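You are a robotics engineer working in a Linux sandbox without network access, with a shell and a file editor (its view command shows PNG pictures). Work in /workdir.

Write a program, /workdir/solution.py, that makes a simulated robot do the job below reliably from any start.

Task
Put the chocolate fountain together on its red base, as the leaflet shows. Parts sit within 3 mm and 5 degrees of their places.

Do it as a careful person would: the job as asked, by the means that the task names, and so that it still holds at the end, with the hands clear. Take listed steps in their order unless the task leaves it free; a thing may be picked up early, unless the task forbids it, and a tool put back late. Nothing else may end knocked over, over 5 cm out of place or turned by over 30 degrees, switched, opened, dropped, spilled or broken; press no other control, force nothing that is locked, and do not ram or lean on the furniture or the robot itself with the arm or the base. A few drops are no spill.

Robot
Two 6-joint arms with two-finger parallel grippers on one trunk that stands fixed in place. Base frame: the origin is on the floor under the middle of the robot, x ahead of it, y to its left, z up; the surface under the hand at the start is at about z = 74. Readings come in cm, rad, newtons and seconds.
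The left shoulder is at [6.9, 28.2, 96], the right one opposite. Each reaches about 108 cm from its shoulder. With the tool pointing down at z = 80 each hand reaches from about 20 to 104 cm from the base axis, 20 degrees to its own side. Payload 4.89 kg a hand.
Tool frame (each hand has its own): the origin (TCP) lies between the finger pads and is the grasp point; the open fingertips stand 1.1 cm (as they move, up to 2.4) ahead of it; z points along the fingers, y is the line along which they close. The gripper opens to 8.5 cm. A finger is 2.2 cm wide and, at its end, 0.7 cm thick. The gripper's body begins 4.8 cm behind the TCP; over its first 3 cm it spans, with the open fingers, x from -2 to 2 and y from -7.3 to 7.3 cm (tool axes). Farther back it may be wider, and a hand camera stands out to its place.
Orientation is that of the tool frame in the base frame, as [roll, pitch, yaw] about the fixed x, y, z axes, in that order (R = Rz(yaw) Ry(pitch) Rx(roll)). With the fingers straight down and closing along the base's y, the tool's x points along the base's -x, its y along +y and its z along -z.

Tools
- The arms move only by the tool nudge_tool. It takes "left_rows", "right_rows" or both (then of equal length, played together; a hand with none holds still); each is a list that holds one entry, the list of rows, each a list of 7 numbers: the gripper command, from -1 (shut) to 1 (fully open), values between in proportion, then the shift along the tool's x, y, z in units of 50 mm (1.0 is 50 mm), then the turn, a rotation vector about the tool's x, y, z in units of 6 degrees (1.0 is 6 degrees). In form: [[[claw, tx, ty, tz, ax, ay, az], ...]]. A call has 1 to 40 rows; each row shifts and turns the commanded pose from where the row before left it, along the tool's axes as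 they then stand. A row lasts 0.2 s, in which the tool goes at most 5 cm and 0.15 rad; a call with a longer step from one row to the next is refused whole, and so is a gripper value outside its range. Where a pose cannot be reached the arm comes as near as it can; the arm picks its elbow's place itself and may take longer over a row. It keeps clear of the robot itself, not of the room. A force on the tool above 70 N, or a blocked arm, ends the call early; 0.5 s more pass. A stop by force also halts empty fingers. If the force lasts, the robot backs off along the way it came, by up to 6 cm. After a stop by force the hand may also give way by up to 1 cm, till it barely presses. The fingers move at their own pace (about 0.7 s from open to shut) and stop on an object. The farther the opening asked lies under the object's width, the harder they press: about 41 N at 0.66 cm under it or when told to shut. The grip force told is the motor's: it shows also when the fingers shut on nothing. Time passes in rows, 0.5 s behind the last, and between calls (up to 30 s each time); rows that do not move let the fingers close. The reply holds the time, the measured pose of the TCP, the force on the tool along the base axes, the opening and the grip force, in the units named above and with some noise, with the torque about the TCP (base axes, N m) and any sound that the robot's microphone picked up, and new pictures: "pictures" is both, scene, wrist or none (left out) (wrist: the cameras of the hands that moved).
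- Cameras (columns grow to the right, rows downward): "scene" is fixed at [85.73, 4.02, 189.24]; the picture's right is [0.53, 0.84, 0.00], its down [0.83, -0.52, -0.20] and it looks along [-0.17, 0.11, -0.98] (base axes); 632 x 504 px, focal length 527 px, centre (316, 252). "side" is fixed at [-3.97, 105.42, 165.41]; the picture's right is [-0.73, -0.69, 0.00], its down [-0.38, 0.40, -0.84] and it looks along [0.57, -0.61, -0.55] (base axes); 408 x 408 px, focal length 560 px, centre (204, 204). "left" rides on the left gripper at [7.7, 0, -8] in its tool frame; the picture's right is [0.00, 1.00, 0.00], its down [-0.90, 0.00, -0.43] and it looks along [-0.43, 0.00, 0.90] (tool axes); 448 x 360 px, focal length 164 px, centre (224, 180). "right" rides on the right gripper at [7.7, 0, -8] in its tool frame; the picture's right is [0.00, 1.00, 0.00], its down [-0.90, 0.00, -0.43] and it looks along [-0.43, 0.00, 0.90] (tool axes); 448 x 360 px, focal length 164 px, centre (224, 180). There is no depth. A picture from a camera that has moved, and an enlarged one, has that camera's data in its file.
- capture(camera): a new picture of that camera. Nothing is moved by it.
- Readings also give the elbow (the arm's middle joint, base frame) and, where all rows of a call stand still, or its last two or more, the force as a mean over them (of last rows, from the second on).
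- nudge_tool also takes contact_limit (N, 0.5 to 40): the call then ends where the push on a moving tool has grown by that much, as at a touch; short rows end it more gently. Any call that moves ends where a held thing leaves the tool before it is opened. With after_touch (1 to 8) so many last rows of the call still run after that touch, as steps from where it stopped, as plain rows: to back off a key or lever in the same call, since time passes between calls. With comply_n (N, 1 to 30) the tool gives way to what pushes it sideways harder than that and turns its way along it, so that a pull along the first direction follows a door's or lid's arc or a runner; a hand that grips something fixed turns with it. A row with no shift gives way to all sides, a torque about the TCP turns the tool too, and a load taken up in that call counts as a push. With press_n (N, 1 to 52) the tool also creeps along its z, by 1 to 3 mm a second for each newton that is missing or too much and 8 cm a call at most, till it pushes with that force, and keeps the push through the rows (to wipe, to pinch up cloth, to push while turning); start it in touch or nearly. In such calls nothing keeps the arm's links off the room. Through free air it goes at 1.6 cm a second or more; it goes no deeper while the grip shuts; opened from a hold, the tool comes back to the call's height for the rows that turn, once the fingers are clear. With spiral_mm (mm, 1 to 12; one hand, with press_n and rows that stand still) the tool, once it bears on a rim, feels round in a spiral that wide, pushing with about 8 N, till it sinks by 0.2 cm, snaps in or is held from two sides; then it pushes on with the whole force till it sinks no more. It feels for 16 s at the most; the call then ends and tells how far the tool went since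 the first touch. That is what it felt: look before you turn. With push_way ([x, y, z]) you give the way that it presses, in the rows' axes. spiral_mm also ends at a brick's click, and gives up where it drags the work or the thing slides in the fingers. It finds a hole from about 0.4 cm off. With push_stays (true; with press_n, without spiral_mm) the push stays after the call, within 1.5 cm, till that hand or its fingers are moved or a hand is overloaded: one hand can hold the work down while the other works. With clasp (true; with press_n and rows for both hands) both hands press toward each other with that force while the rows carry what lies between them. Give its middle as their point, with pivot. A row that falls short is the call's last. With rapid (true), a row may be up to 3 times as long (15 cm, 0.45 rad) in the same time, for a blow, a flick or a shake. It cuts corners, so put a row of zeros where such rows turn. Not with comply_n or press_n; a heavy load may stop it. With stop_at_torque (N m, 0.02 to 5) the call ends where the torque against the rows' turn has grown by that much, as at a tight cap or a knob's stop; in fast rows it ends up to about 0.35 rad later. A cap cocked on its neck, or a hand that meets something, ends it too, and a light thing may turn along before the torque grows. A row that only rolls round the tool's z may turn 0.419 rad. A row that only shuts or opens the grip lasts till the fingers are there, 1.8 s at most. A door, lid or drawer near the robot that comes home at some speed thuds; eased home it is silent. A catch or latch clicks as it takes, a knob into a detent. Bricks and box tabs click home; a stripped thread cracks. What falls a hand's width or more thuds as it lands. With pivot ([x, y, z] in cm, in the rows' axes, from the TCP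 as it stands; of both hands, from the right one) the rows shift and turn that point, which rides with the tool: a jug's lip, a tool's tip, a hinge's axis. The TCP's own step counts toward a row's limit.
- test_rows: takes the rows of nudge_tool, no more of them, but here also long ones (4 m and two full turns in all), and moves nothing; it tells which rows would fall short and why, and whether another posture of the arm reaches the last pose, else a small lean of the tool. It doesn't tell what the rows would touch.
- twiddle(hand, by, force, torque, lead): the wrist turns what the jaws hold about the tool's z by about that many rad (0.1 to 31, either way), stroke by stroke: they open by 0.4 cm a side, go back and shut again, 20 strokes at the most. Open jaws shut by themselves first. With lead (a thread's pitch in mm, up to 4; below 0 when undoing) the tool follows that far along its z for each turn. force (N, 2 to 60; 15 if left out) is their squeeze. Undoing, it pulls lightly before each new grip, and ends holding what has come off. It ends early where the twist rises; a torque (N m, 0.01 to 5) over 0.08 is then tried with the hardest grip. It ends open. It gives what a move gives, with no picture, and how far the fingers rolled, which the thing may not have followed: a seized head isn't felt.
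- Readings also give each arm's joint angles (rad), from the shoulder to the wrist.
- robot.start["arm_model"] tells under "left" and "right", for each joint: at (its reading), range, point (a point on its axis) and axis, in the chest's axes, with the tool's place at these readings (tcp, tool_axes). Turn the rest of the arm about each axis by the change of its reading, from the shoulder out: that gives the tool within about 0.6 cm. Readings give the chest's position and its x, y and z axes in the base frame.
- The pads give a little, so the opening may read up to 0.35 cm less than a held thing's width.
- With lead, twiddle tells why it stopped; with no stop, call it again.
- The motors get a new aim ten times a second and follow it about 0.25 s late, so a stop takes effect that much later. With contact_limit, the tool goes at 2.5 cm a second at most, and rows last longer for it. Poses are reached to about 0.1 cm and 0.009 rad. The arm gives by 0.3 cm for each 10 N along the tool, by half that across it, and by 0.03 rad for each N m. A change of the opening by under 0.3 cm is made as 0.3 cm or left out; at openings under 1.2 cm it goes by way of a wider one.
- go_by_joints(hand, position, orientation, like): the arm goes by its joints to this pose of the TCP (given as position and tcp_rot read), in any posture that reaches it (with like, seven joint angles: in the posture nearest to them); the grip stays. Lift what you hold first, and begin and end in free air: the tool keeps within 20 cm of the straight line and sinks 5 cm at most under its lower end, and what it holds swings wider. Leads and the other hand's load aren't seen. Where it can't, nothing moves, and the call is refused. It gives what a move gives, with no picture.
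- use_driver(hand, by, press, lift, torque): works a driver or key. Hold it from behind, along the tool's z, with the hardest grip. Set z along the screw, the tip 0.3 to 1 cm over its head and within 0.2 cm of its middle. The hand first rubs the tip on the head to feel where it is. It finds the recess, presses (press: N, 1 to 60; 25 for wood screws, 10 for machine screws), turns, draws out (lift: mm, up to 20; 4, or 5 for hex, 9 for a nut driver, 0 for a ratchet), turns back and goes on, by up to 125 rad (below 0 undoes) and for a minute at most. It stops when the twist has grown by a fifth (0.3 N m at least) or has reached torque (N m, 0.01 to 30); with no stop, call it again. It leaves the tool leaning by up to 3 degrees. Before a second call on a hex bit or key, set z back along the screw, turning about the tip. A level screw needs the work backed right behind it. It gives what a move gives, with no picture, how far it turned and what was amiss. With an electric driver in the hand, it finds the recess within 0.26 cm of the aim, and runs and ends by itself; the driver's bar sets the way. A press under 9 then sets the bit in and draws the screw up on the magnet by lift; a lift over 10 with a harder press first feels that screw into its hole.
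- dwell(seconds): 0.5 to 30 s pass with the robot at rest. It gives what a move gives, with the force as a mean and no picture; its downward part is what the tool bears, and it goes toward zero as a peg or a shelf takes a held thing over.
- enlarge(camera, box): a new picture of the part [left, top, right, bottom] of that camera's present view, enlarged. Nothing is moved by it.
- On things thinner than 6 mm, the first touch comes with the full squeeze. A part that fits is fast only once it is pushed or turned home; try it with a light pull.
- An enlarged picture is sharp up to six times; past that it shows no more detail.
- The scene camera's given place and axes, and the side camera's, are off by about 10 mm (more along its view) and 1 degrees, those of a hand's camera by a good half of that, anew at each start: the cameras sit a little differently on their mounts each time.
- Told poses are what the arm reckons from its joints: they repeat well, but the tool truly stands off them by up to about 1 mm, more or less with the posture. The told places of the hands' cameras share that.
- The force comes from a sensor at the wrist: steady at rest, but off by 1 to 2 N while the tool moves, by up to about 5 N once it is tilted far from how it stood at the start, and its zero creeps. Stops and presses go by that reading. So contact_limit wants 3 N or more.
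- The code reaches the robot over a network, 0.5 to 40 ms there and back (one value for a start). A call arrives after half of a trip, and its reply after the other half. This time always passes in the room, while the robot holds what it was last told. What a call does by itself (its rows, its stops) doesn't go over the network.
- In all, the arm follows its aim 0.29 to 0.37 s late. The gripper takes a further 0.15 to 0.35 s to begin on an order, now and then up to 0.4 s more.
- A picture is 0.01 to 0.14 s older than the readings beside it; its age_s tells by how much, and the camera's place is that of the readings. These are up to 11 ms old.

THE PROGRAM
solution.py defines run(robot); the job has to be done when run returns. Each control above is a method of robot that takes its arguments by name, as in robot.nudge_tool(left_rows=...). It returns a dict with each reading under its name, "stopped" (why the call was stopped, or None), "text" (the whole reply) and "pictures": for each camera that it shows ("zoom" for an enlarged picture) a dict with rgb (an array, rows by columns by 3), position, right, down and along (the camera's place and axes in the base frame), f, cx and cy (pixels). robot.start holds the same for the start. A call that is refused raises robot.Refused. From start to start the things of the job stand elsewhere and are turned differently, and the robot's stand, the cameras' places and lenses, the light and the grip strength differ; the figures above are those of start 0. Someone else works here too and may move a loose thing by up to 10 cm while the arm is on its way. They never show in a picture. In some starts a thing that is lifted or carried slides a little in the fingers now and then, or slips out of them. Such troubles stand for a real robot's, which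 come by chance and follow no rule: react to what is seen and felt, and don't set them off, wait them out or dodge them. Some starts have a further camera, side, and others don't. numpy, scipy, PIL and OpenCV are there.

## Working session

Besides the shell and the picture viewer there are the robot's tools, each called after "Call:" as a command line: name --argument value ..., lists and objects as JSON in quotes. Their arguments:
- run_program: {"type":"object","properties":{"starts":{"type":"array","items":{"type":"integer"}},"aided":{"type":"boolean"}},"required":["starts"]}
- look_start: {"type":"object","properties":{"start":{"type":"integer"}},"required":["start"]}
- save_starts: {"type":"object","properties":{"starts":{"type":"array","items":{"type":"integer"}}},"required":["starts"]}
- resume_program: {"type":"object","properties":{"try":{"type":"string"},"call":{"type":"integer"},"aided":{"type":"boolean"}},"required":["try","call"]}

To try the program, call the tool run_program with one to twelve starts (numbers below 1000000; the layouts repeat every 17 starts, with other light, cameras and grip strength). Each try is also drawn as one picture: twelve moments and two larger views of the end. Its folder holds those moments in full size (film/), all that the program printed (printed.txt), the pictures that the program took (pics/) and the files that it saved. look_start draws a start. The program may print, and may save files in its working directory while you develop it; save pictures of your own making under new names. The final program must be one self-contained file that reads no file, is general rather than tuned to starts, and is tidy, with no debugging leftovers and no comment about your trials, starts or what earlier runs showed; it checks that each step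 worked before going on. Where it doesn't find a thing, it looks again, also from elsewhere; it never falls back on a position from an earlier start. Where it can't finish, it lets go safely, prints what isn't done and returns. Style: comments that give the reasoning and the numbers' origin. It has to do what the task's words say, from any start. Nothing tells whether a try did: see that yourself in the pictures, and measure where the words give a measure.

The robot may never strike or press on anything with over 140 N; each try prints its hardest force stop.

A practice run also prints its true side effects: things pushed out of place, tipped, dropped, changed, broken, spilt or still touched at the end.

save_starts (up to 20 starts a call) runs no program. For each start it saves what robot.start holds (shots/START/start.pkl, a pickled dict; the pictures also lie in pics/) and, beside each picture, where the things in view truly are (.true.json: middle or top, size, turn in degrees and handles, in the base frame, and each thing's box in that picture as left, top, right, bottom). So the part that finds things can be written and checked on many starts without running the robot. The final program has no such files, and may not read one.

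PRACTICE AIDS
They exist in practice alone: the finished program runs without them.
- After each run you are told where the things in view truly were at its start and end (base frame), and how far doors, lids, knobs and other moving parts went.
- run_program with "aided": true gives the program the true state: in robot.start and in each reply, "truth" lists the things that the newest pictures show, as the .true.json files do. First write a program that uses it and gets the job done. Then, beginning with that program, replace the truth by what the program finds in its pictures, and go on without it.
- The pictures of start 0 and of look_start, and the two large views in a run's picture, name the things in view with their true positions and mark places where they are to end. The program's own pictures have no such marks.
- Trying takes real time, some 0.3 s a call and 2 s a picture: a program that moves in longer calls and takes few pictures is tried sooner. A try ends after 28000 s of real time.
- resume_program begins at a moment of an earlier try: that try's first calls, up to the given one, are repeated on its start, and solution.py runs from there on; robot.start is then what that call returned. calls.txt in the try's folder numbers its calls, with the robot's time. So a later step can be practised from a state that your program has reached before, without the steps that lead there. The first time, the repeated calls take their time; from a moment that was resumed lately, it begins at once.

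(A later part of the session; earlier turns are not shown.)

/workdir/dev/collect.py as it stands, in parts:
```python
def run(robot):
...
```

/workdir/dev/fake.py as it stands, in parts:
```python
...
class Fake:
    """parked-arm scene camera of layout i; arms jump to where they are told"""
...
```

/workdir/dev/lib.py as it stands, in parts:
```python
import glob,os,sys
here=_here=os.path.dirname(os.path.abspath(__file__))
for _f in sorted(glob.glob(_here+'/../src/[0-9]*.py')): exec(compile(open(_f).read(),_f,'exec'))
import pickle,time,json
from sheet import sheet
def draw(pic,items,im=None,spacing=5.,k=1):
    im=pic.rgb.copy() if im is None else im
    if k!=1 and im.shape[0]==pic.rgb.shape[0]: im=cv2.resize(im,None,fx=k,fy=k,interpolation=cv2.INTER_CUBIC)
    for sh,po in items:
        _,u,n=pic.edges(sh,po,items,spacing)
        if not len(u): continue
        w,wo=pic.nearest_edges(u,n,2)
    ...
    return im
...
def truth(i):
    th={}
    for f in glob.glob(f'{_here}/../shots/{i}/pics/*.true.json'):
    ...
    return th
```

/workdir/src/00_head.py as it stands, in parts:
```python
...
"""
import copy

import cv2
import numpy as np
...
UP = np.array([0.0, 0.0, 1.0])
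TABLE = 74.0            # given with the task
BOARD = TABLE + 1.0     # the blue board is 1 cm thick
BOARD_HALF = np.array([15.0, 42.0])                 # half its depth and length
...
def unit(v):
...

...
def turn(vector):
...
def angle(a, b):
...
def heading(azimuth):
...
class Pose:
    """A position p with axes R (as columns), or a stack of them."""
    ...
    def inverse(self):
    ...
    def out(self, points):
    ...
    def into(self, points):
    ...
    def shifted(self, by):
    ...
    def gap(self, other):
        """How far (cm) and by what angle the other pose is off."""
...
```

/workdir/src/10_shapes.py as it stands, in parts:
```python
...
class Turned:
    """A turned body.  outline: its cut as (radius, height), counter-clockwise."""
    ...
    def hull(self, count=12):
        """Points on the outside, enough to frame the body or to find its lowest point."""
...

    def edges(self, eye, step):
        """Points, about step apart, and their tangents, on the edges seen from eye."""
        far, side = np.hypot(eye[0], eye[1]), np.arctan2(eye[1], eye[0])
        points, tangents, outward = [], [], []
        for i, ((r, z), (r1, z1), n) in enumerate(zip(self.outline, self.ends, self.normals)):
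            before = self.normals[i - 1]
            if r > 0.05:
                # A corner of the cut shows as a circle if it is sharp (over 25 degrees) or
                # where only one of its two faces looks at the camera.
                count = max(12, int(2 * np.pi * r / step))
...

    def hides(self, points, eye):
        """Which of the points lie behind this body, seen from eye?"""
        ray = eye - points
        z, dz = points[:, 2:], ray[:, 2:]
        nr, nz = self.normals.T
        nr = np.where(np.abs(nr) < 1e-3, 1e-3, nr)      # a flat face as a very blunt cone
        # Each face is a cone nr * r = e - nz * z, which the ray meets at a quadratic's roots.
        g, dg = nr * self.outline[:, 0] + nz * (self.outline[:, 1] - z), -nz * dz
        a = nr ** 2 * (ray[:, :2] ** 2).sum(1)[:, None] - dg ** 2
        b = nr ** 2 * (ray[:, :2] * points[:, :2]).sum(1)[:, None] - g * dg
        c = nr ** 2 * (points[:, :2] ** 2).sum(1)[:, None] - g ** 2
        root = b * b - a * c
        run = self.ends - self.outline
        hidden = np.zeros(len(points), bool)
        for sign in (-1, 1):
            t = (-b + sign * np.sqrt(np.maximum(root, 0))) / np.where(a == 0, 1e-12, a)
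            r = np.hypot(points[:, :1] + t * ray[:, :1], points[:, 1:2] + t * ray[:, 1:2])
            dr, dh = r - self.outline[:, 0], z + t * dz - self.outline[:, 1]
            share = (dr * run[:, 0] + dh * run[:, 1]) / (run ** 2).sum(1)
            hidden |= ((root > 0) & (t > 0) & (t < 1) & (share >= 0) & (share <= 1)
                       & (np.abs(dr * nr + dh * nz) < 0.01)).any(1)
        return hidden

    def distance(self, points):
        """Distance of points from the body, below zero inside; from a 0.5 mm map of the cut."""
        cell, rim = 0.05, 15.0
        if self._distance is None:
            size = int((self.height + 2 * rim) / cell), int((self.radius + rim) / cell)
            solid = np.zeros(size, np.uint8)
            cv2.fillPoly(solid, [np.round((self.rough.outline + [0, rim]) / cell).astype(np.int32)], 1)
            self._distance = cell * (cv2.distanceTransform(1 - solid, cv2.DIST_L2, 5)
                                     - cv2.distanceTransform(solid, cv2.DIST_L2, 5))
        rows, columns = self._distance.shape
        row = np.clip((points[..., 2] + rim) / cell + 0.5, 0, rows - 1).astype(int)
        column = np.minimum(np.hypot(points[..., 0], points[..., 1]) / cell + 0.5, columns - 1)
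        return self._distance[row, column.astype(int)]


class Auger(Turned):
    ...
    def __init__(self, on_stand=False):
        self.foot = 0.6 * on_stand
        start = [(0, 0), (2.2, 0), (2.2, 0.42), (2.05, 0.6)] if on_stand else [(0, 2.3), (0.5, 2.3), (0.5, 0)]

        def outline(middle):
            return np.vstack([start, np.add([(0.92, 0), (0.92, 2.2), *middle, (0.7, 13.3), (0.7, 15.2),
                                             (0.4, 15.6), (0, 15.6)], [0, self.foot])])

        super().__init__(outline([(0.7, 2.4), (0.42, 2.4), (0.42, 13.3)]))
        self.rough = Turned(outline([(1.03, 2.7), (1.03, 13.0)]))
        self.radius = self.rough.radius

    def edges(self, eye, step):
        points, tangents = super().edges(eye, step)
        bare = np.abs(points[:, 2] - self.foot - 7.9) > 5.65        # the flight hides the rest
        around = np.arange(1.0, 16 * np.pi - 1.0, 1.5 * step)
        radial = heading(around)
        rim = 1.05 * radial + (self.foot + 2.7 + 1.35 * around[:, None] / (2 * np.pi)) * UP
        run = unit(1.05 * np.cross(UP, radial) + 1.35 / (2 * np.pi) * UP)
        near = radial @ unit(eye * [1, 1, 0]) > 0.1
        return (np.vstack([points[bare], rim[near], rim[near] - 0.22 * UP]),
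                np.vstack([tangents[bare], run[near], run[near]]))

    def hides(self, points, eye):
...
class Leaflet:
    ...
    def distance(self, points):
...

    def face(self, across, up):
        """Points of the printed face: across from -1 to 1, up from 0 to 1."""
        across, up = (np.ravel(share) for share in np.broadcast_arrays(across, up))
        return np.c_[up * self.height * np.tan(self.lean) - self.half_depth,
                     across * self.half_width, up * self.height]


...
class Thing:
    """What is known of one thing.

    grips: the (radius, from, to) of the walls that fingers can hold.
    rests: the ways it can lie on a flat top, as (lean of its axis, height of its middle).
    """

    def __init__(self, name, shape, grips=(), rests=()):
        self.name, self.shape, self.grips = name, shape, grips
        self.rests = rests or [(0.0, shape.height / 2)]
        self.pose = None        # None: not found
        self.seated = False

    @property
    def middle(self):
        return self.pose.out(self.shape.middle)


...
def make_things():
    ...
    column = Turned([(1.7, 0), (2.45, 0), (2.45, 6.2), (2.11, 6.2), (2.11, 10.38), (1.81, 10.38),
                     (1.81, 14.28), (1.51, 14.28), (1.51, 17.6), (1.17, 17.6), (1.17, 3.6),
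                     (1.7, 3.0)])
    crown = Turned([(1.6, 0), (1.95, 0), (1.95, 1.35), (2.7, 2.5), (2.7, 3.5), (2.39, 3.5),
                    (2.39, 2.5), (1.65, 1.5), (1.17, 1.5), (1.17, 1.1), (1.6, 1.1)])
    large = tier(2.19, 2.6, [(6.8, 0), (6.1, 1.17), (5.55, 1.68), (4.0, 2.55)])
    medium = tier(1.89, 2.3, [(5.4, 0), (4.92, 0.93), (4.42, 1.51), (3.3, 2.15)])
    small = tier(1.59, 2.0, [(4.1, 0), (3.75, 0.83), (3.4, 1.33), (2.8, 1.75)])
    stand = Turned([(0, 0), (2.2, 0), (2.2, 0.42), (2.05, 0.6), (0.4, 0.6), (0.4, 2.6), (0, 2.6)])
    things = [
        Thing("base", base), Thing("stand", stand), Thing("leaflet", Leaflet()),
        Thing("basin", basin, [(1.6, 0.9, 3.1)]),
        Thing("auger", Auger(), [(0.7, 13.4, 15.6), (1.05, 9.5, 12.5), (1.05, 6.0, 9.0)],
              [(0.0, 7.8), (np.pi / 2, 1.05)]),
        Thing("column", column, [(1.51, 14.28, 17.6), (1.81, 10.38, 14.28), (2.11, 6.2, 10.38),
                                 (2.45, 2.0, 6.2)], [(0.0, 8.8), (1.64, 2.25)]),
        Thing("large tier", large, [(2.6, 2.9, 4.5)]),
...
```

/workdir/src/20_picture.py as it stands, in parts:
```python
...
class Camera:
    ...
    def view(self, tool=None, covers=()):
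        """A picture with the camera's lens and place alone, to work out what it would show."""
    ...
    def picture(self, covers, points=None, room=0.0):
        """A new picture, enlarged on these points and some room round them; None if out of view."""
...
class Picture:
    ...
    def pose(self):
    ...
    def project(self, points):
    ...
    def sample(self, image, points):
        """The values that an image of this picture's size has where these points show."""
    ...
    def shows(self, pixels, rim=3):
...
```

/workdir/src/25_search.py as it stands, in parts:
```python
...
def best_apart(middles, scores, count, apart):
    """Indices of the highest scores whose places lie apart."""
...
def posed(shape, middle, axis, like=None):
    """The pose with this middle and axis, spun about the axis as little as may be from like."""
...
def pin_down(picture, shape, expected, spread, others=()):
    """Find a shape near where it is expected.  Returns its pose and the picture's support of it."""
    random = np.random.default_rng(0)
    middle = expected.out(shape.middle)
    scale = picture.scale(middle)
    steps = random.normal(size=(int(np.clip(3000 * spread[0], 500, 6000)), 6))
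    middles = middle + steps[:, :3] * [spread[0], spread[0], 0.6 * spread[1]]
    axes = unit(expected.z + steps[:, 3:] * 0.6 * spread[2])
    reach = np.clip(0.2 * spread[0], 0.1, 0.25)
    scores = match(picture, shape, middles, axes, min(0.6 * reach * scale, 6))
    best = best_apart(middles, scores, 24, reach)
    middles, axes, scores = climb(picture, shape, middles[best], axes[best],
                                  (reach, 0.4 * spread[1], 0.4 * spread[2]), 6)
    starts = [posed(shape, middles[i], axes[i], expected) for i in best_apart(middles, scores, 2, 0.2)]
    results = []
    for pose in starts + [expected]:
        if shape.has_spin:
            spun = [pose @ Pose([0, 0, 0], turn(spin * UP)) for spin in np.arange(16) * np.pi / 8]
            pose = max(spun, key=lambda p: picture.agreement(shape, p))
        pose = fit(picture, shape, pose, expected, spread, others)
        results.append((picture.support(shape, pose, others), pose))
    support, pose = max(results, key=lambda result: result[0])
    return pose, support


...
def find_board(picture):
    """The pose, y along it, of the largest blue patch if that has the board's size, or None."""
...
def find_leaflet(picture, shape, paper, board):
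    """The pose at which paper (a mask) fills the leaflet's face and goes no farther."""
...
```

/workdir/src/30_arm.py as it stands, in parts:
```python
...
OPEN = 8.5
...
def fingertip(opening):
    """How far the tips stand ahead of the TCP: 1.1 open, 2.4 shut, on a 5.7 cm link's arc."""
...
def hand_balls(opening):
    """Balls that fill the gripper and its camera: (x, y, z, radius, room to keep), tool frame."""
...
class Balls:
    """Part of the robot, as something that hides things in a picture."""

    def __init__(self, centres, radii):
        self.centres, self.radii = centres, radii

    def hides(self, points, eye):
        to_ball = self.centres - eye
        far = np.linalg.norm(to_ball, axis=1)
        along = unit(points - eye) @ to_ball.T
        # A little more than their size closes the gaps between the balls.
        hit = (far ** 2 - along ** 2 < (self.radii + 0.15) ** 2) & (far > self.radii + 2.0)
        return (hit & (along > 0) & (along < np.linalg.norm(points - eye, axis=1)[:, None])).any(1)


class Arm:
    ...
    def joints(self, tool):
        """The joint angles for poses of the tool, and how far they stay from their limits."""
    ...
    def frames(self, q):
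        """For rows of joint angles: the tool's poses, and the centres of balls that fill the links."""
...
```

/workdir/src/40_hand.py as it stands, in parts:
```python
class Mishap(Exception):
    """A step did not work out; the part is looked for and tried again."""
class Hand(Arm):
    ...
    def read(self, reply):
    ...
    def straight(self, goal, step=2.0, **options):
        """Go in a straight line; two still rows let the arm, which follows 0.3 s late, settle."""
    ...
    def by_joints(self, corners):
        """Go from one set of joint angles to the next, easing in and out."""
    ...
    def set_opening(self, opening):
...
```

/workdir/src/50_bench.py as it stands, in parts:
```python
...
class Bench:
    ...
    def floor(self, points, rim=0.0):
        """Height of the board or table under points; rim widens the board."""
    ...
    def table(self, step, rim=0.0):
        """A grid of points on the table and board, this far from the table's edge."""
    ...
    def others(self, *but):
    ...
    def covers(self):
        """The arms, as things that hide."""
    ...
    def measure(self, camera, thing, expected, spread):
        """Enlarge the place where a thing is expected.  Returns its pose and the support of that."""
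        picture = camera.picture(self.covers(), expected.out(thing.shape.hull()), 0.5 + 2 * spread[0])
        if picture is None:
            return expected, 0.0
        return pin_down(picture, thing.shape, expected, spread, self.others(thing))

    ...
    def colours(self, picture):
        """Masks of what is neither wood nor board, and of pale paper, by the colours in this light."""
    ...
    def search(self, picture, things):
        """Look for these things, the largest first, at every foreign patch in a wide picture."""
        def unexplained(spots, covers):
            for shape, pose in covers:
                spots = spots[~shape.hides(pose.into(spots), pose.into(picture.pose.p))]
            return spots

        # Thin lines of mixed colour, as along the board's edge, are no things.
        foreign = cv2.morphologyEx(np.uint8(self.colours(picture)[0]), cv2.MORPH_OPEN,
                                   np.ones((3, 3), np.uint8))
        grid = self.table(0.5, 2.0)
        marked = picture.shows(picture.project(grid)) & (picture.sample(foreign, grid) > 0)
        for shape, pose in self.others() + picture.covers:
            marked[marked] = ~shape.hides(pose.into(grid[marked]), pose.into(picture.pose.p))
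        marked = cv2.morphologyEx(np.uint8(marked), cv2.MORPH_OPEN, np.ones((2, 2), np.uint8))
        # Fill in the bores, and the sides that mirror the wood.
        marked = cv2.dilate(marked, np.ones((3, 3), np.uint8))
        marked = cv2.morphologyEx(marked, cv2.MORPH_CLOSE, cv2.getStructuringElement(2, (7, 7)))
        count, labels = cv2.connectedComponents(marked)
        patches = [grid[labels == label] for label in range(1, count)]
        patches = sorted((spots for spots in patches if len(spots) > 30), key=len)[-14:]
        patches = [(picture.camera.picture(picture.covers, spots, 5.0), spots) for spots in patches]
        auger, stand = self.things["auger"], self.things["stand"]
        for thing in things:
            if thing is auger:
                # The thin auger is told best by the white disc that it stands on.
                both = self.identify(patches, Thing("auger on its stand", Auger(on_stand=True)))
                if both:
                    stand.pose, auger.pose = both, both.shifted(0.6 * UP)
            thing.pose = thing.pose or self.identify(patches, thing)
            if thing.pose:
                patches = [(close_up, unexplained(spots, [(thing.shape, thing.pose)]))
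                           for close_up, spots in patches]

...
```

View /workdir/pics/a.png

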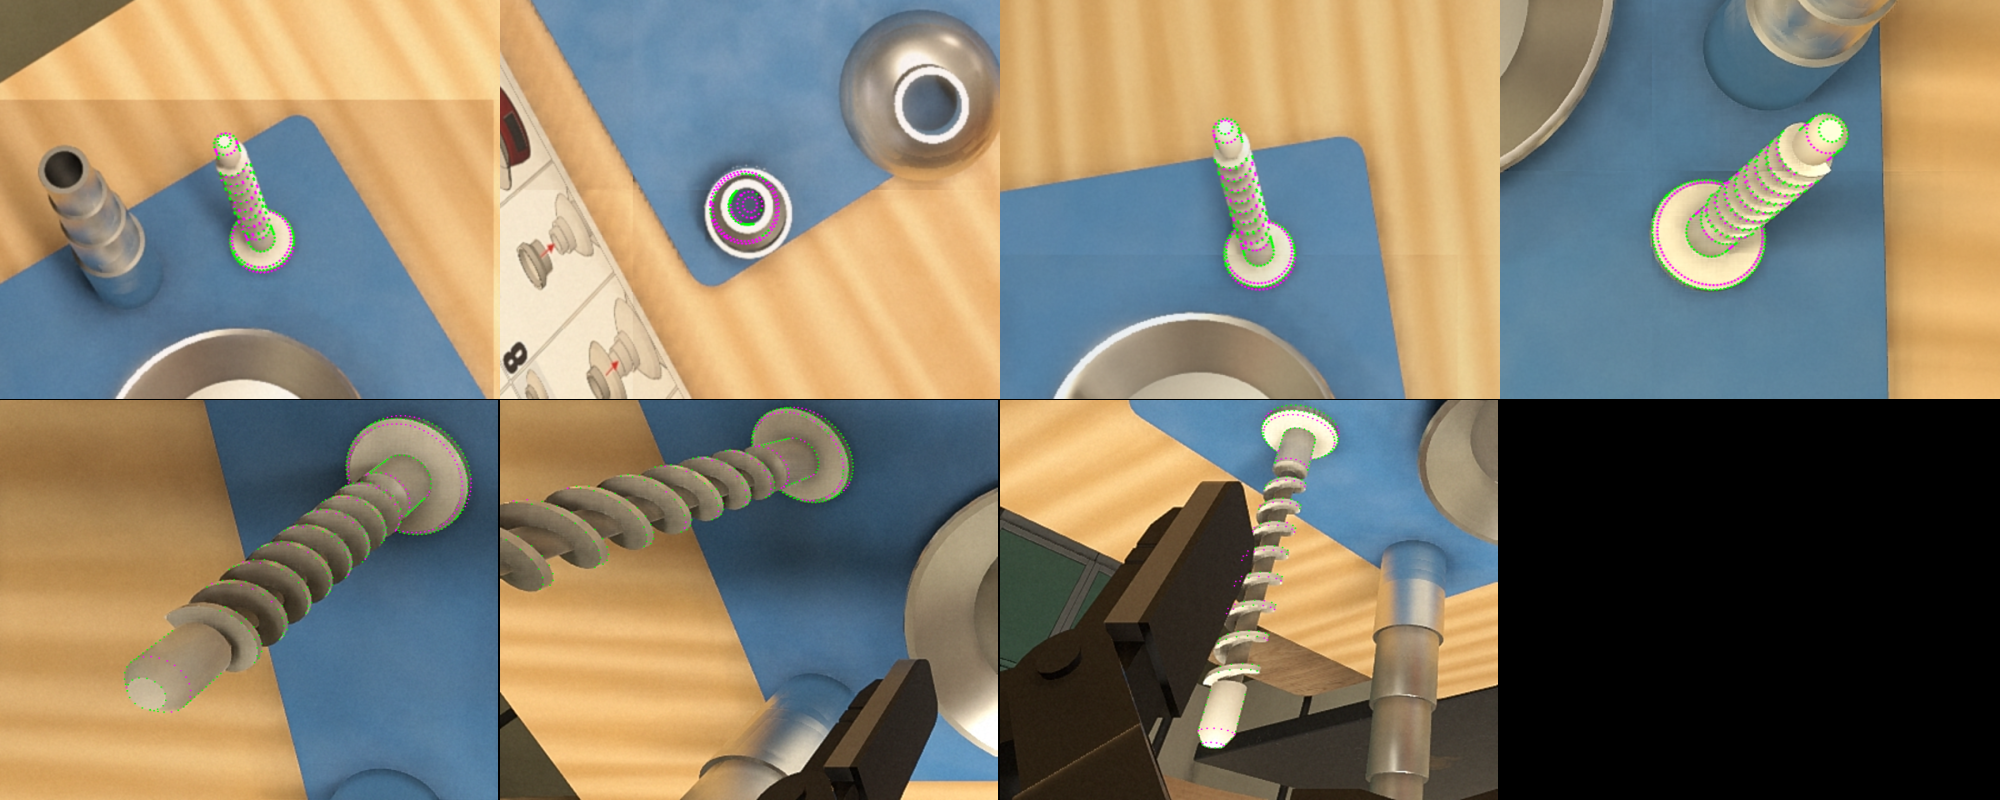

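```bash
cd /workdir && python3 - <<'E'
s=open('src/10_shapes.py').read()
s=s.replace("[(0, 0), (2.2, 0), (2.2, 0.42), (2.05, 0.6)] if on_stand","[(0, 0), (2.2, 0), (2.2, 0.5)] if on_stand")
s=s.replace('''(0.7, 13.3), (0.7, 15.2),
                                             (0.4, 15.6), (0, 15.6)]''','''(0.7, 13.3), (0.7, 15.1),
                                             (0.61, 15.35), (0.4, 15.6), (0, 15.6)]''')
s=s.replace('''        near = radial @ unit(eye * [1, 1, 0]) > 0.1
        return (np.vstack([points[bare], rim[near], rim[near] - 0.22 * UP]),
                np.vstack([tangents[bare], run[near], run[near]]))
''','''        rim[:, 2] -= 0.22 * (eye[2] > rim[:, 2])        # of its two rims the farther one stands out
        near = radial @ unit(eye * [1, 1, 0]) > -0.1
        return np.vstack([points[bare], rim[near]]), np.vstack([tangents[bare], run[near]])
''').replace("16 * np.pi - 1.0, 1.5 * step)","16 * np.pi - 1.0, step)")
s=s.replace("stand = Turned([(0, 0), (2.2, 0), (2.2, 0.42), (2.05, 0.6), (0.4, 0.6)","stand = Turned([(0, 0), (2.2, 0), (2.2, 0.5), (0.4, 0.6)")
s=s.replace('''    def face(self, across, up):''','''    def hull(self):
        face = self.face(np.array([[-1], [1]]), np.array([0, 1]))
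        return np.vstack([face, face[::2] * [-1, 1, 1]])

    def face(self, across, up):''')
open('src/10_shapes.py','w').write(s)
s=open('src/50_bench.py').read()
a=s.index("        def unexplained(");b=s.index("        marked = cv2.morphologyEx(np.uint8(marked), cv2.MORPH_OPEN")
s=s[:a]+'''        def account_for(shape, pose):
            outline = cv2.convexHull(np.int32(picture.project(pose.out(shape.hull())) + 0.5))
            cv2.fillConvexPoly(free, outline, 0)
            cv2.polylines(free, [outline], True, 0, 3)

        foreign = self.colours(picture)[0]
        free = np.ones(foreign.shape, np.uint8)
        for other in self.others():
            account_for(*other)
        # Thin lines of mixed colour, as along the board's edge, are no things.
        foreign = cv2.morphologyEx(foreign * free, cv2.MORPH_OPEN, np.ones((3, 3), np.uint8))
        grid = self.table(0.5, 2.0)
        marked = picture.shows(picture.project(grid)) & (picture.sample(foreign, grid) > 0)
        for arm, _ in picture.covers:
            marked[marked] = ~arm.hides(grid[marked], picture.pose.p)
'''+s[b:]
s=s.replace('''                patches = [(close_up, unexplained(spots, [(thing.shape, thing.pose)]))
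                           for close_up, spots in patches]''','''                account_for(thing.shape, thing.pose)
                patches = [(view, spots[picture.sample(free, spots) > 0]) for view, spots in patches]''')
open('src/50_bench.py','w').write(s)
E
cd dev && python3 t_survey.py | cut -d'|' -f1,3,7-
```

```text
0 leaf [26. 30.] -0.01 |bas 72 |col 83 |cro 87 |aug 80 7 16
1 leaf [28. 25.] 0.04 |bas 87 |col 86 |cro 82 |aug 73 7 17
2 leaf [3. 1.] -0.02 |bas 84 |col 65 |cro 92 |aug 81 7 18
3 leaf [28. 30.] 0.04 |bas 46 x26 65 |col 61 x27 x33 x26 x27 x21 |cro 88 |aug 78 7 21
4 leaf [ 2. -1.] -0.04 |bas 94 |col 82 |cro 88 |aug 73 5 16
5 leaf [-0. -1.] 0.02 |bas 74 |col 70 |cro 88 |aug 65 5 15
6 leaf [0. 0.] -0.03 |bas 85 |col 85 |cro 92 |aug 79 7 18
7 leaf [29. 34.] -0.05 |bas 81 |col 81 |cro 87 |aug 70 6 16
8 leaf [28. 25.] 0.00 |bas 80 |col 83 |cro 84 |aug 78 8 18
9 leaf [29. 24.] -0.02 |bas 86 |col 83 |cro 94 |aug 80 6 15
10 leaf [-1. -2.] 0.01 |bas 87 |col 75 |cro 89 |aug 73 6 16
11 leaf [-0.  3.] -0.01 |bas 83 |col 74 |cro 93 |aug 81 6 16
12 leaf [25. 28.] -0.02 |bas 81 |col 82 |cro 88 |aug 78 7 16
13 leaf [-1. -3.] 0.00 |bas 87 |col 86 |cro 96 |aug 76 7 19
14 leaf [ 2. -2.] -0.00 |bas 83 |col 64 |cro 89 |aug 73 5 16
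15 leaf [-2.  0.] 0.03 |bas 71 |col 81 |cro 86 |aug 83 6 14
16 leaf [29. 28.] 0.03 |bas 84 |col 73 |cro 86 |aug 78 7 18
```

```bash
cd /workdir
python3 - <<'E'
s=open('src/30_arm.py').read()
s=s.replace('''    def hides(self, points, eye):
        to_ball''','''    def distance(self, points):
        return (np.linalg.norm(points[..., None, :] - self.centres, axis=-1) - self.radii).min(-1)

    def hides(self, points, eye):
        to_ball''').replace("as something that hides things in a picture.","as something that hides things or is in the way.")
open('src/30_arm.py','w').write(s)
s=open('src/10_shapes.py').read()
s=s.replace('''    def edges(self, eye, step):
        """Points, about''','''    def balls(self):
        """Balls that roughly fill the body's hull, as in hand_balls."""
        size = min(self.radius, self.height / 2)
        ring, rise = self.radius - size, self.height - 2 * size
        around = heading(np.linspace(0, 2 * np.pi, int(2 * np.pi * ring / size) + 1, endpoint=False))
        centres = [share * ring * way + (size + z) * UP for share in (0.0, 0.5, 1.0) for way in around
                   for z in np.linspace(0, rise, int(rise / size) + 1)]
        return np.array([(*centre, size, 0.4 * size) for centre in np.unique(centres, axis=0)])

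    def edges(self, eye, step):
        """Points, about''',1)
s=s.replace('''    grips: the (radius, from, to) of the walls that fingers can hold.''','''    walls: the (radius, from, to) of the walls that fingers can hold, the best first.''').replace("shape, grips=(), rests=()","shape, walls=(), rests=()").replace("self.name, self.shape, self.grips = name, shape, grips","self.name, self.shape, self.walls = name, shape, walls")
s+='''

# The leaflet's order.  For each part: what guides it, how high it sits on that, how far above
# its seat it is free of all, and how far above its seat the play narrows to about 1 mm.
Seat = namedtuple("Seat", "guide height free tight")
SEATS = {
    "basin": Seat("base", 6.85, 4.2, 1.8),
    "auger": Seat("basin", 1.95, 2.2, 2.0),
    "column": Seat("basin", 0.3, 17.3, 2.8),
    "large tier": Seat("column", 3.58, 14.1, 4.2),
    "medium tier": Seat("column", 8.16, 9.5, 3.9),
    "small tier": Seat("column", 12.46, 5.2, 3.3),
    "crown": Seat("column", 16.5, 1.1, 1.1),
}
'''
open('src/10_shapes.py','w').write(s)
s=open('src/00_head.py').read()
s=s.replace("import copy\n","import copy\nfrom collections import namedtuple\n")
open('src/00_head.py','w').write(s)
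E
cat > src/60_plan.py <<'E'
# ---------------------------------------------------------------------------------------------
# Planning grips and ways
# ---------------------------------------------------------------------------------------------

DOWN = np.diag([1.0, -1.0, -1.0])       # a tool pointing down, its camera toward x
SPINS = Pose(np.zeros((24, 3)), turn(np.radians(np.arange(0, 360, 15))[:, None] * UP))
BACK_OFF = 9.0          # a grip is looked at from this far
LIFT = 5.0              # straight up after a grip: the auger's peg is 2 cm long
CRUISE = 95.0           # the tallest loose part ends at 92.6

# tool: the tool's pose in the thing's frame.  width: of the wall that it holds.
Grip = namedtuple("Grip", "tool width cost")


def grips(thing):
    """Ways to hold a thing by its walls, from along its axis to across it."""
    for rank, (radius, low, high) in enumerate(thing.walls):
        for lean in np.radians(np.arange(-110, 111, 10)):       # above zero the camera is on top
            axes = turn([0, -lean, 0]) @ DOWN
            # The tips reach past the axis, by less on a wall so thin that they would meet the table.
            past = min(1.1, 0.55 * radius) if abs(lean) > 0.5 else 1.1
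            # The pad's lowest corner (it is 2.2 wide) stays 0.25 above the wall's foot.
            height = max((low + high) / 2, low + 0.25 + past * abs(np.cos(lean)) + 1.1 * abs(np.sin(lean)))
            place = height * UP - (fingertip(2 * radius) - past) * axes[:, 2]
            yield Grip(Pose(place, axes), 2 * radius, 0.3 * rank + 0.8 * abs(lean) + 0.2 * (lean < 0))


def gape(grip):
    """The opening for coming and going: 1 cm to spare on each side."""
    return min(grip.width + 2.0, OPEN)


def backed_off(tool, by=BACK_OFF):
    """Halfway between up and backward: the fingers part from the thing, and the camera sees it."""
    return tool.shifted(by * unit(UP - tool.z))


class Planner(Bench):
    def gaps(self, hand, q, balls, obstacles, floor=True):
        """For each row of joint angles: the least gap, beyond the room to keep, to the obstacles."""
        centres, radii, keep = hand.balls(q, balls)
        gaps = np.full(centres.shape[:2], 50.0)
        if floor:
            beside = (np.abs(self.board.into(centres)[..., :2]) - BOARD_HALF - 0.5).max(-1)
            gaps = np.minimum(centres[..., 2] - TABLE, np.maximum(centres[..., 2] - BOARD, beside))
        for shape, pose in obstacles:
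            gaps = np.minimum(gaps, shape.distance(pose.into(centres)))
        return (gaps - radii - keep).min(1)

    def strangers(self, hand, *but):
        """The things, and the other arm (by its hand and forearm), as obstacles for this hand."""
        other = self.hands[hand is self.hands[0]]
        centres = np.vstack([other.pose.out(np.outer([-2, -12, -22, -32], UP)),
                             other.frames(other.q)[1][0, :9:2]])
        return self.others(*but) + [(Balls(centres, 11.0), Pose([0, 0, 0]))]

    def stance(self, hand, thing, grip, pose, rise):
        """The best (cost, tool pose) for this grip on the thing at pose, or None.

        The open hand has to come and go, and the shut one to go straight up by rise.
        """
        across = unit(np.cross(pose.z, UP + [1e-3, 0, 0]))      # so that one spin closes level
        tools = Pose(pose.p, np.c_[np.cross(across, pose.z), across, pose.z]) @ SPINS @ grip.tool
        ways = ([backed_off(tools, by) for by in (0, 1.5, 4, BACK_OFF)]
                + [tools.shifted(by * UP) for by in np.linspace(0, rise, 4)])
        q, slack = map(np.array, zip(*map(hand.joints, ways)))
        slack, tilt = slack.min(0), np.abs(tools.R[:, 2, 1])
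        fit_for = np.flatnonzero((slack > 0) & (tilt < 0.45))
        # The part and the stack that it goes on are measured closely; the rest less so.
        near = [thing] + [other for other in self.things.values() if other.seated and other.pose
                          and np.linalg.norm((other.pose.p - pose.p)[:2]) < 2]
        stack, itself = [(other.shape, other.pose) for other in near[1:]], [(thing.shape, pose)]
        wide, shut = hand_balls(gape(grip)), hand_balls(grip.width + 0.3)
        checks = [(0, shut, stack + itself), (0, wide, stack + itself), (1, wide, stack + itself),
                  (2, wide, stack + itself), (5, shut, stack), (6, shut, stack), (7, shut, stack)]
        for way, balls, obstacles in checks:
            if len(fit_for):
                fit_for = fit_for[self.gaps(hand, q[way, fit_for], balls, obstacles) > 0]
        if not len(fit_for):
            return None
        gaps = self.gaps(hand, q[[0, 2, 3, 5, 7]][:, fit_for].reshape(-1, 6), wide,
                         self.strangers(hand, *near), False).reshape(5, -1).min(0)
        costs = (2.0 * np.exp(-gaps / 0.8) + 0.6 * np.exp(-slack[fit_for] / 0.15) + tilt[fit_for]
                 + 0.08 * np.abs(q[0, fit_for] - hand.q)[:, 3:].sum(1)
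                 + 0.02 * np.maximum(-hand.side * pose.p[1], 0) + 99 * (gaps < 0.1))
        return (costs.min(), tools[fit_for[costs.argmin()]]) if costs.min() < 99 else None

    def holds(self, thing, pose, rise, choices):
        """The cost of each of the choices (hand, grip) that can hold the thing at pose."""
        stances = {(hand, grip): self.stance(hand, thing, grip, pose, rise) for hand, grip in choices}
        return {choice: stance[0] for choice, stance in stances.items() if stance}

    def seat_of(self, thing):
        seat = SEATS[thing.name]
        return Pose(self.things[seat.guide].pose.p + seat.height * UP)

    def resting_places(self, thing):
        """Poses in which the thing could be put down, at a few open spots within easy reach."""
        spots = self.table(3.0, 12.0).reshape(-1, 3)
        spots = spots[(self.floor(spots, 10.0) == self.floor(spots, -10.0)) & (spots[:, 0] > 42)]
        room = np.min([shape.distance(pose.into(spots + 2 * UP)) for shape, pose in self.others(thing)], 0)
        merit = np.minimum(room, 16) - 0.1 * np.hypot(spots[:, 0] - 60, spots[:, 1] - 0.5 * thing.middle[1])
        for index in best_apart(spots[room > 5], merit[room > 5], 3, 15.0):
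            for lean, height in thing.rests:
                for way in np.radians(np.arange(0, 360, 30 if 0.1 < lean < 3.0 else 360)):
                    yield posed(thing.shape, spots[room > 5][index] + height * UP,
                                np.sin(lean) * heading(way) + np.cos(lean) * UP)

    def plan(self, thing):
        """The hand and the grip to take a thing with, and a stopover unless that grip can seat it."""
        def cheapest(first, second):
            return min(((first[choice] + second[choice] + choice[1].cost, choice)
                        for choice in first if choice in second), key=lambda item: item[0],
                       default=(np.inf, None))

        choices = [(hand, grip) for grip in grips(thing) for hand in self.hands]
        start = self.holds(thing, thing.pose, LIFT, choices)
        goal = self.holds(thing, self.seat_of(thing), SEATS[thing.name].free + 2.0, choices)
        best = (*cheapest(start, goal), None)
        if best[1] is None:
            for pose in self.resting_places(thing):
                there = self.holds(thing, pose, LIFT, {**start, **goal})
                (cost, choice), (onward, _) = cheapest(start, there), cheapest(there, goal)
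                if angle(pose.z, UP) < angle(thing.pose.z, UP) - 1.0:
                    onward = min(onward, 20.0)      # an overturned part is righted in two goes
                if cost + onward < best[0]:
                    best = cost + onward, choice, pose
        if best[1] is None:
            raise Mishap(f"no hand can take the {thing.name} to its seat")
        return (*best[1], best[2])

    def filling(self, hand):
        """The balls of the hand and of what it holds."""
        balls = hand_balls(hand.opening)
        if hand.load:
            load = hand.load.shape.balls()
            balls = np.vstack([balls, np.c_[hand.held.out(load[:, :3]), load[:, 3:]]])
        return balls

    def route(self, hand, goal):
        """The corners, as joint angles, of a clear way to the goal: up, across and down."""
        balls, obstacles = self.filling(hand), self.strangers(hand, hand.load)

        def raised(pose, height):
            """So that all of the hand is above height; nearer to the shoulder if reach demands it."""
            rise = max(height - (pose.out(balls[:, :3])[:, 2] - balls[:, 3]).min(), 0)
            for back in (0, 4, 8, 14, 20):
                q, slack = hand.joints(pose.shifted(rise * UP + back * unit(hand.shoulder - pose.p)))
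                if slack > -0.05:
                    return q
            return hand.joints(pose)[0]

        first, last = hand.joints(hand.aim)[0], hand.joints(goal)[0]
        heights = CRUISE + np.array([0, 8, 16, 26])
        ways = [[first, raised(hand.aim, a), raised(goal, b), last] for a in heights for b in heights]
        ways += [[*way[:2], (way[1] + way[2]) / 2 - [0, 0.3, 0, 0, 0, 0], *way[2:]] for way in ways[::5]]
        if np.linalg.norm((goal.p - hand.aim.p)[:2]) < 16:
            ways.append([first, last])
        # Near its ends a way may be as narrow as it is there.
        ends = self.gaps(hand, np.array([first, last]), balls, obstacles)
        best, least = None, np.inf
        for way in ways:
            q = np.vstack([np.linspace(a, b, 16) for a, b in zip(way, way[1:])])
            places, gaps = hand.frames(q)[0].p, self.gaps(hand, q, balls, obstacles)
            needed = np.minimum.reduce([np.full(len(q), 1.5)] + [
                end - 0.3 + 0.1 * np.linalg.norm(places - place, axis=1)
                for end, place in zip(ends, places[[0, -1]])])
            steps = np.linalg.norm(np.diff(places, axis=0), axis=1)
            cost = steps @ (1 + 20 * np.exp(-np.maximum(gaps[1:], 0) / 1.5))
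            if (gaps > needed).all() and cost < least:
                best, least = way, cost
        if best is None:
            raise Mishap(f"the {hand.name} arm has no clear way")
        return best

    def go(self, hand, goal):
        """Move a hand through free air, the other one being out of the way."""
        for other in self.hands:
            if other is not hand and goal is not hand.rest:
                self.go(other, other.rest)
        if hand.pose.gap(goal)[0] > 0.3 or hand.pose.gap(goal)[1] > 0.02:
            stopped = hand.by_joints(self.route(hand, goal))
            if stopped:
                raise Mishap(f"the {hand.name} arm stopped on its way: {stopped}")
E
cat > dev/t_plan.py <<'E'
from fake import *
def setup(i):
    f=Fake(i);b=Planner(f);tr=truth(i)
    for h in b.hands: h.pose=h.aim=f.tool[h.name]=h.rest;h.q=h.joints(h.rest)[0]
    p=b.scene.picture(b.covers());b.board=find_board(p);L=b.things['leaflet']
    L.pose=find_leaflet(p,L.shape,b.colours(p)[1],b.board)
    fn=f'survey{i}.pkl'
    if not os.path.exists(fn):
        b.search(p,[b.things[n] for n in BY_SIZE]);pickle.dump({n:b.things[n].pose.z for n in BY_SIZE},open(fn,'wb'))
    ax=pickle.load(open(fn,'rb'))
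    for n in BY_SIZE: b.things[n].pose=posed(b.things[n].shape,np.array(tr[n]['centre']),ax[n] if tr[n]['tilt']>3 else UP)
    b.things['stand'].pose=b.things['auger'].pose.shifted(-.6*UP);b.things['base'].seated=True
    return f,b
def lean(g): return round(np.degrees(np.arctan2(g.tool.z[0],-g.tool.z[2])))
if __name__=='__main__':
  for i in map(int,sys.argv[1:] or range(17)):
    f,b=setup(i);out=f'{i}';t=time.time()
    for n in SEATS:
        T=b.things[n]
        try:
            while not T.seated:
                h,g,stop=b.plan(T)
                c,tool=b.stance(h,T,g,T.pose,LIFT);b.go(h,backed_off(tool));h.set_opening(gape(g));h.straight(tool)
                h.load,h.held=T,h.pose.inverse()@T.pose;h.set_opening(g.width);h.straight(tool.shifted(LIFT*UP))
                goal,rise=(stop,LIFT) if stop else (b.seat_of(T),SEATS[n].free+2)
                c2,tool=b.stance(h,T,g,goal,rise);b.go(h,tool.shifted(rise*UP));h.straight(tool)
                h.load=None;h.set_opening(gape(g));h.straight(backed_off(tool));T.seated=not stop
                out+=f" |{n[:3]} {h.name[0]}{lean(g)}/{g.width/2:.1f} {c:.1f} {c2:.1f}"+(f" via {T.middle.round(0)}{T.pose.z.round(1)}" if stop else '')
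        except Mishap as e:
            out+=f' |{n} FAIL {e}';h.load=None;T.pose=b.seat_of(T);T.seated=True
    print(out,f'{f.rows*.2:.0f}s cpu {time.time()-t:.0f}',flush=True)
E
cd dev && export OMP_NUM_THREADS=1 OPENBLAS_NUM_THREADS=1; (python3 t_plan.py 0 1 2 3 4 5 6 7 > /tmp/a.txt 2>&1 &  python3 t_plan.py 8 9 10 11 12 13 14 15 16 > /tmp/b.txt 2>&1; wait); cat /tmp/a.txt /tmp/b.txt
```

```text
0 |bas r0/1.6 0.1 0.2 |aug r10/0.7 0.0 0.4 |col r20/1.5 0.1 0.4 |lar l0/2.6 0.1 0.1 via [44. -3. 76.][ 0. -0.  1.] |lar l40/2.6 0.1 0.1 |med l20/2.3 0.1 0.1 |sma l0/2.0 0.3 0.1 |cro l0/2.7 0.1 0.0 175s cpu 14
1 |bas l0/1.6 0.2 0.0 |aug l0/0.7 0.6 0.0 |col l-10/1.5 0.4 0.0 |lar l40/2.6 0.1 0.0 |med l20/2.3 0.1 0.0 |sma l0/2.0 0.3 0.1 |cro l0/2.7 0.2 0.0 143s cpu 12
2 |bas r0/1.6 0.1 0.1 |aug r0/0.7 0.0 0.1 |col r-30/1.5 0.1 0.2 |lar r40/2.6 0.7 0.1 |med r40/2.3 1.2 0.1 |sma r0/2.0 0.6 0.1 |cro l0/2.7 0.1 0.0 via [61. 27. 77.][-0. -0.  1.] |cro l0/2.7 0.0 0.1 172s cpu 20
3 |bas l0/1.6 0.2 0.0 |aug l0/0.7 0.4 0.0 |col r60/1.5 0.5 0.3 via [71. -8. 84.][0. 0. 1.] |col r30/1.5 0.1 0.4 |lar l60/2.6 0.2 0.7 via [71. -8. 77.][ 0. -0.  1.] |lar l40/2.6 0.3 0.0 |med l20/2.3 0.1 0.0 |sma l0/2.0 0.1 0.0 |cro l0/2.7 0.1 0.0 202s cpu 27
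4 |bas r0/1.6 0.1 0.3 |aug r10/0.7 0.0 0.5 |col r20/1.5 0.1 0.4 |lar r40/2.6 2.4 0.2 |med l30/2.3 0.2 0.0 via [46.  5. 76.][ 0. -0.  1.] |med l20/2.3 0.0 0.1 |sma l0/2.0 0.2 0.1 |cro l0/2.7 0.1 0.1 171s cpu 16
5 |bas l0/1.6 0.3 0.0 |aug l0/0.7 0.8 0.0 |col r-110/1.5 0.7 0.6 via [ 69. -12.  84.][0. 0. 1.] |col r10/1.5 0.3 0.4 |lar r-50/2.6 1.8 0.3 |med l20/2.3 0.1 0.0 via [66. 33. 77.][ 0. -0.  1.] |med l20/2.3 0.0 0.1 |sma l0/2.0 0.2 0.1 |cro l0/2.7 0.3 0.0 201s cpu 23
6 |bas r0/1.6 0.1 0.0 |aug r0/0.7 0.1 0.1 |col r0/1.5 0.1 0.2 |lar r40/2.6 0.7 0.0 |med r20/2.3 0.8 0.0 |sma r0/2.0 0.5 0.1 |cro r-40/2.7 1.2 0.0 144s cpu 13
7 |bas r0/1.6 0.1 0.2 |aug r-10/0.7 0.1 0.2 |col r-20/1.5 0.1 0.2 |lar r40/2.6 0.8 0.1 |med l10/2.3 0.1 0.0 via [45. 13. 76.][ 0. -0.  1.] |med l20/2.3 0.0 0.2 |sma l0/2.0 0.3 0.2 |cro l10/2.7 0.1 0.1 171s cpu 16
8 |bas r0/1.6 0.1 0.0 |aug r0/0.7 0.1 0.0 |col r0/1.5 0.1 0.1 |lar r40/2.6 0.7 0.0 |med r20/2.3 0.8 0.0 |sma r0/2.0 0.2 0.1 |cro l0/2.7 0.2 0.1 via [61. 23. 77.][-0.  0.  1.] |cro l0/2.7 0.0 0.1 168s cpu 25
9 |bas l0/1.6 0.1 0.0 |aug l-10/0.7 0.4 0.0 |col l-10/1.5 0.1 0.0 |lar l40/2.6 0.1 0.1 |med l20/2.3 0.1 0.1 |sma l0/2.0 0.2 0.1 |cro l0/2.7 0.0 0.0 141s cpu 12
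10 |bas r0/1.6 0.1 0.2 |aug r0/0.7 0.0 0.4 |col r-20/1.5 0.1 0.2 |lar r40/2.6 1.6 0.2 |med r40/2.3 1.3 0.3 |sma r10/2.0 0.6 0.3 |cro l0/2.7 0.1 0.0 via [62. 32. 77.][ 0. -0.  1.] |cro l0/2.7 0.0 0.1 164s cpu 20
11 |bas l0/1.6 0.2 0.0 |aug l0/0.7 0.4 0.0 |col r110/2.1 0.6 0.3 via [70. -9. 77.][-1.  -0.  -0.1] |col r50/1.5 0.2 0.6 |lar r40/2.6 1.9 0.3 |med r-50/2.3 1.6 0.3 |sma r-10/2.0 0.6 0.3 |cro l0/2.7 0.1 0.0 via [64. 36. 77.][-0. -0.  1.] |cro l0/2.7 0.0 0.1 210s cpu 30
12 |bas r10/1.6 0.1 0.3 |aug r20/0.7 0.1 0.2 |col r30/1.5 0.1 0.3 |lar r40/2.6 0.6 0.1 |med r-40/2.3 1.2 0.1 |sma r-20/2.0 0.5 0.2 |cro l0/2.7 0.2 0.1 via [47. 18. 76.][0. 0. 1.] |cro l20/2.7 0.0 0.3 175s cpu 20
13 |bas r0/1.6 0.1 0.1 |aug r0/0.7 0.0 0.2 |col r-10/1.5 0.1 0.2 |lar l0/2.6 0.1 0.2 via [46. -6. 76.][-0.  0.  1.] |lar l40/2.6 0.2 0.2 |med l20/2.3 0.1 0.1 |sma l0/2.0 0.2 0.1 |cro l0/2.7 0.1 0.1 171s cpu 14
14 |bas l0/1.6 0.3 0.0 |aug l0/0.7 0.8 0.0 |col r-30/1.5 0.2 0.2 via [ 71. -12.  84.][ 0. -0.  1.] |col r-20/1.5 0.0 0.3 |lar r40/2.6 1.3 0.3 |med r-40/2.3 1.7 0.3 |sma r-10/2.0 0.6 0.3 |cro l0/2.7 0.1 0.0 via [66. 33. 77.][-0. -0.  1.] |cro l0/2.7 0.0 0.1 192s cpu 45
15 |bas l0/1.6 0.3 0.0 |aug l0/0.7 0.6 0.0 |col r-110/1.5 0.6 0.7 via [ 67. -10.  84.][-0. -0.  1.] |col r20/1.5 0.3 0.4 |lar r40/2.6 1.7 0.3 |med r40/2.3 1.2 0.3 |sma r10/2.0 0.7 0.3 |cro l40/2.7 0.1 0.3 via [ 67. -10.  77.][-0.  0.  1.] |cro l10/2.7 0.4 0.0 214s cpu 30
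16 |bas r0/1.6 0.1 0.5 |aug r20/0.7 0.0 0.5 |col r30/1.5 0.1 0.3 |large tier FAIL the left arm has no clear way |med l20/2.3 0.1 0.1 |sma l0/2.0 0.2 0.1 |cro l0/2.7 0.1 0.1 142s cpu 12
```

```bash
cd /workdir && python3 - <<'E'
s=open('src/60_plan.py').read()
s=s.replace('''        """The things, and the other arm (by its hand and forearm), as obstacles for this hand."""''','''        """The things, and the other arm's hand and forearm at rest, as obstacles for this hand."""''')
s=s.replace('''other.pose.out(np.outer([-2, -12, -22, -32], UP)),
                             other.frames(other.q)[1][0, :9:2]])''','''other.rest.out(np.outer([-2, -12, -22, -32], UP)),
                             other.frames(other.joints(other.rest)[0])[1][0, :9:2]])''')
s=s.replace('''    """Ways to hold a thing by its walls, from along its axis to across it."""
''','''    """Ways to hold a thing by its walls, from along its axis to across it."""
    # A long part is best seen, and hangs best, in line with the tool.  For a ring a lean of
    # 45 degrees puts the camera on its axis, to look through it at what it goes on.
    best = 0.0 if thing.shape.height > 8 else np.radians(45)
''')
s=s.replace("0.3 * rank + 0.8 * abs(lean) + 0.2 * (lean < 0))","0.3 * rank + 0.8 * abs(lean - best))")
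s=s.replace('''        costs = (2.0 * np.exp(-gaps / 0.8) + 0.6''','''        behind_pads = self.gaps(hand, q[0, fit_for], wide[wide[:, 4] > 0.2], stack + itself)
        costs = (2.0 * np.exp(-gaps / 0.8) + np.exp(-behind_pads / 0.4) + 0.6''').replace(''' + 0.6 * np.exp(-slack[fit_for] / 0.15) + tilt[fit_for]
''','''
                 + 0.6 * np.exp(-slack[fit_for] / 0.15) + tilt[fit_for]
''')
open('src/60_plan.py','w').write(s)
s=open('src/50_bench.py').read()
s=s.replace('''        picture = camera.picture(self.covers(), expected.out(thing.shape.hull()), 0.5 + 2 * spread[0])
''','''        covers, others = self.covers(), self.others(thing)
        shown = camera.view(covers=covers).edges(thing.shape, expected, others, 1.5)[0]
        picture = camera.picture(covers, shown, 0.5 + 2 * spread[0]) if len(shown) > 10 else None
''').replace("expected, spread, self.others(thing))","expected, spread, others)")
open('src/50_bench.py','w').write(s)
E
cd dev && export OMP_NUM_THREADS=1 OPENBLAS_NUM_THREADS=1; (python3 t_plan.py 0 1 2 3 4 5 6 7 > /tmp/a.txt 2>&1 &  python3 t_plan.py 8 9 10 11 12 13 14 15 16 > /tmp/b.txt 2>&1; wait); cat /tmp/a.txt /tmp/b.txt
```

```text
0 |bas r40/1.6 0.2 0.3 |aug r10/0.7 0.1 0.4 |col r20/1.5 0.1 0.4 |lar l50/2.6 0.2 0.1 |med l50/2.3 0.1 0.1 |sma l50/2.0 0.2 0.2 |cro l50/2.7 0.1 0.1 153s cpu 13
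1 |bas l40/1.6 0.4 0.0 |aug r0/0.7 0.1 0.4 |col l-10/1.5 0.4 0.1 |lar l50/2.6 0.2 0.1 |med l50/2.3 0.1 0.1 |sma l50/2.0 0.2 0.2 |cro l40/2.7 0.1 0.1 158s cpu 13
2 |bas r40/1.6 0.1 0.2 |aug r0/0.7 0.1 0.1 |col r-40/1.5 0.2 0.3 |lar l50/2.6 0.1 0.2 |med l50/2.3 0.1 0.1 |sma l50/2.0 0.1 0.1 |cro l50/2.7 0.1 0.1 157s cpu 13
3 |bas l40/1.6 0.3 0.0 |aug l0/0.7 0.5 0.0 |col r-60/1.5 0.5 0.6 |lar l50/2.6 0.1 0.1 |med l50/2.3 0.1 0.1 |sma l50/2.0 0.1 0.1 |cro l50/2.7 0.1 0.0 158s cpu 13
4 |bas r40/1.6 0.2 0.3 |aug r10/0.7 0.1 0.4 |col r20/1.5 0.1 0.4 |lar l50/2.6 0.2 0.1 |med l50/2.3 0.1 0.1 |sma l40/2.0 0.2 0.2 |cro l40/2.7 0.1 0.0 154s cpu 16
5 |bas r40/1.6 0.1 0.3 |aug r0/0.7 0.1 0.3 |col r-110/1.8 0.2 0.2 via [ 69. -12.  77.][ 0.5 -0.9 -0.1] |col r-40/1.5 0.2 0.4 |lar l50/2.6 0.1 0.1 |med l50/2.3 0.1 0.1 |sma l40/2.0 0.2 0.1 |cro l40/2.7 0.5 0.1 173s cpu 24
6 |bas r40/1.6 0.0 0.1 |aug r0/0.7 0.2 0.1 |col r0/1.5 0.1 0.3 |lar l50/2.6 0.2 0.1 |med l50/2.3 0.1 0.1 |sma l50/2.0 0.1 0.1 |cro l50/2.7 0.1 0.1 150s cpu 14
7 |bas r40/1.6 0.2 0.2 |aug r10/0.7 0.1 0.3 |col r20/1.5 0.1 0.3 |lar l50/2.6 0.2 0.2 |med l50/2.3 0.1 0.1 |sma l50/2.0 0.2 0.2 |cro l50/2.7 0.1 0.1 151s cpu 13
8 |bas r40/1.6 0.1 0.1 |aug r0/0.7 0.2 0.0 |col r0/1.5 0.1 0.1 |lar l50/2.6 0.1 0.2 |med l50/2.3 0.1 0.2 |sma r40/2.0 0.1 0.1 |cro l40/2.7 0.2 0.1 162s cpu 14
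9 |bas l40/1.6 0.4 0.0 |aug r-20/0.7 0.1 0.4 |col l-10/1.5 0.2 0.1 |lar l50/2.6 0.2 0.1 |med l50/2.3 0.1 0.1 |sma l50/2.0 0.2 0.2 |cro l50/2.7 0.1 0.1 162s cpu 12
10 |bas r40/1.6 0.1 0.4 |aug r0/0.7 0.1 0.4 |col r-20/1.5 0.1 0.3 |lar l50/2.6 0.2 0.1 |med l50/2.3 0.1 0.1 |sma l50/2.0 0.2 0.2 |cro l50/2.7 0.1 0.1 150s cpu 13
11 |bas l40/1.6 0.3 0.0 |aug r-10/0.7 0.1 0.4 |col r-110/2.1 0.4 0.4 via [70. -9. 77.][ 0.5 -0.9 -0.1] |col r-40/1.5 0.2 0.5 |lar l50/2.6 0.1 0.1 |med l50/2.3 0.1 0.1 |sma l50/2.0 0.1 0.1 |cro l50/2.7 0.1 0.1 177s cpu 32
12 |bas r40/1.6 0.1 0.2 |aug r20/0.7 0.1 0.2 |col r30/1.5 0.1 0.3 |lar l50/2.6 0.2 0.2 |med l50/2.3 0.1 0.1 |sma l40/2.0 0.2 0.2 |cro l40/2.7 0.7 0.1 155s cpu 11
13 |bas r40/1.6 0.2 0.2 |aug r0/0.7 0.1 0.2 |col r-10/1.5 0.1 0.4 |lar l50/2.6 0.2 0.1 |med l50/2.3 0.1 0.1 |sma l50/2.0 0.1 0.1 |cro l50/2.7 0.1 0.1 149s cpu 12
14 |bas l40/1.6 0.5 0.0 |aug r-10/0.7 0.1 0.3 |col r-40/1.5 0.2 0.4 |lar l50/2.6 0.3 0.2 |med l50/2.3 0.1 0.1 |sma l50/2.0 0.1 0.1 |cro l50/2.7 0.2 0.1 159s cpu 13
15 |bas l40/1.6 0.4 0.0 |aug r-10/0.7 0.1 0.3 |col r-110/1.5 0.6 0.9 via [ 67. -10.  84.][-0.  0.  1.] |col l0/1.5 0.3 0.1 |lar l50/2.6 0.2 0.1 |med l50/2.3 0.1 0.1 |sma l50/2.0 0.1 0.1 |cro l50/2.7 0.1 0.1 187s cpu 34
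16 |bas r40/1.6 0.2 0.3 |aug r20/0.7 0.1 0.4 |col r30/1.5 0.1 0.3 |large tier FAIL the left arm has no clear way |med l50/2.3 0.2 0.2 |sma l50/2.0 0.2 0.2 |cro l50/2.7 0.1 0.1 143s cpu 12
```

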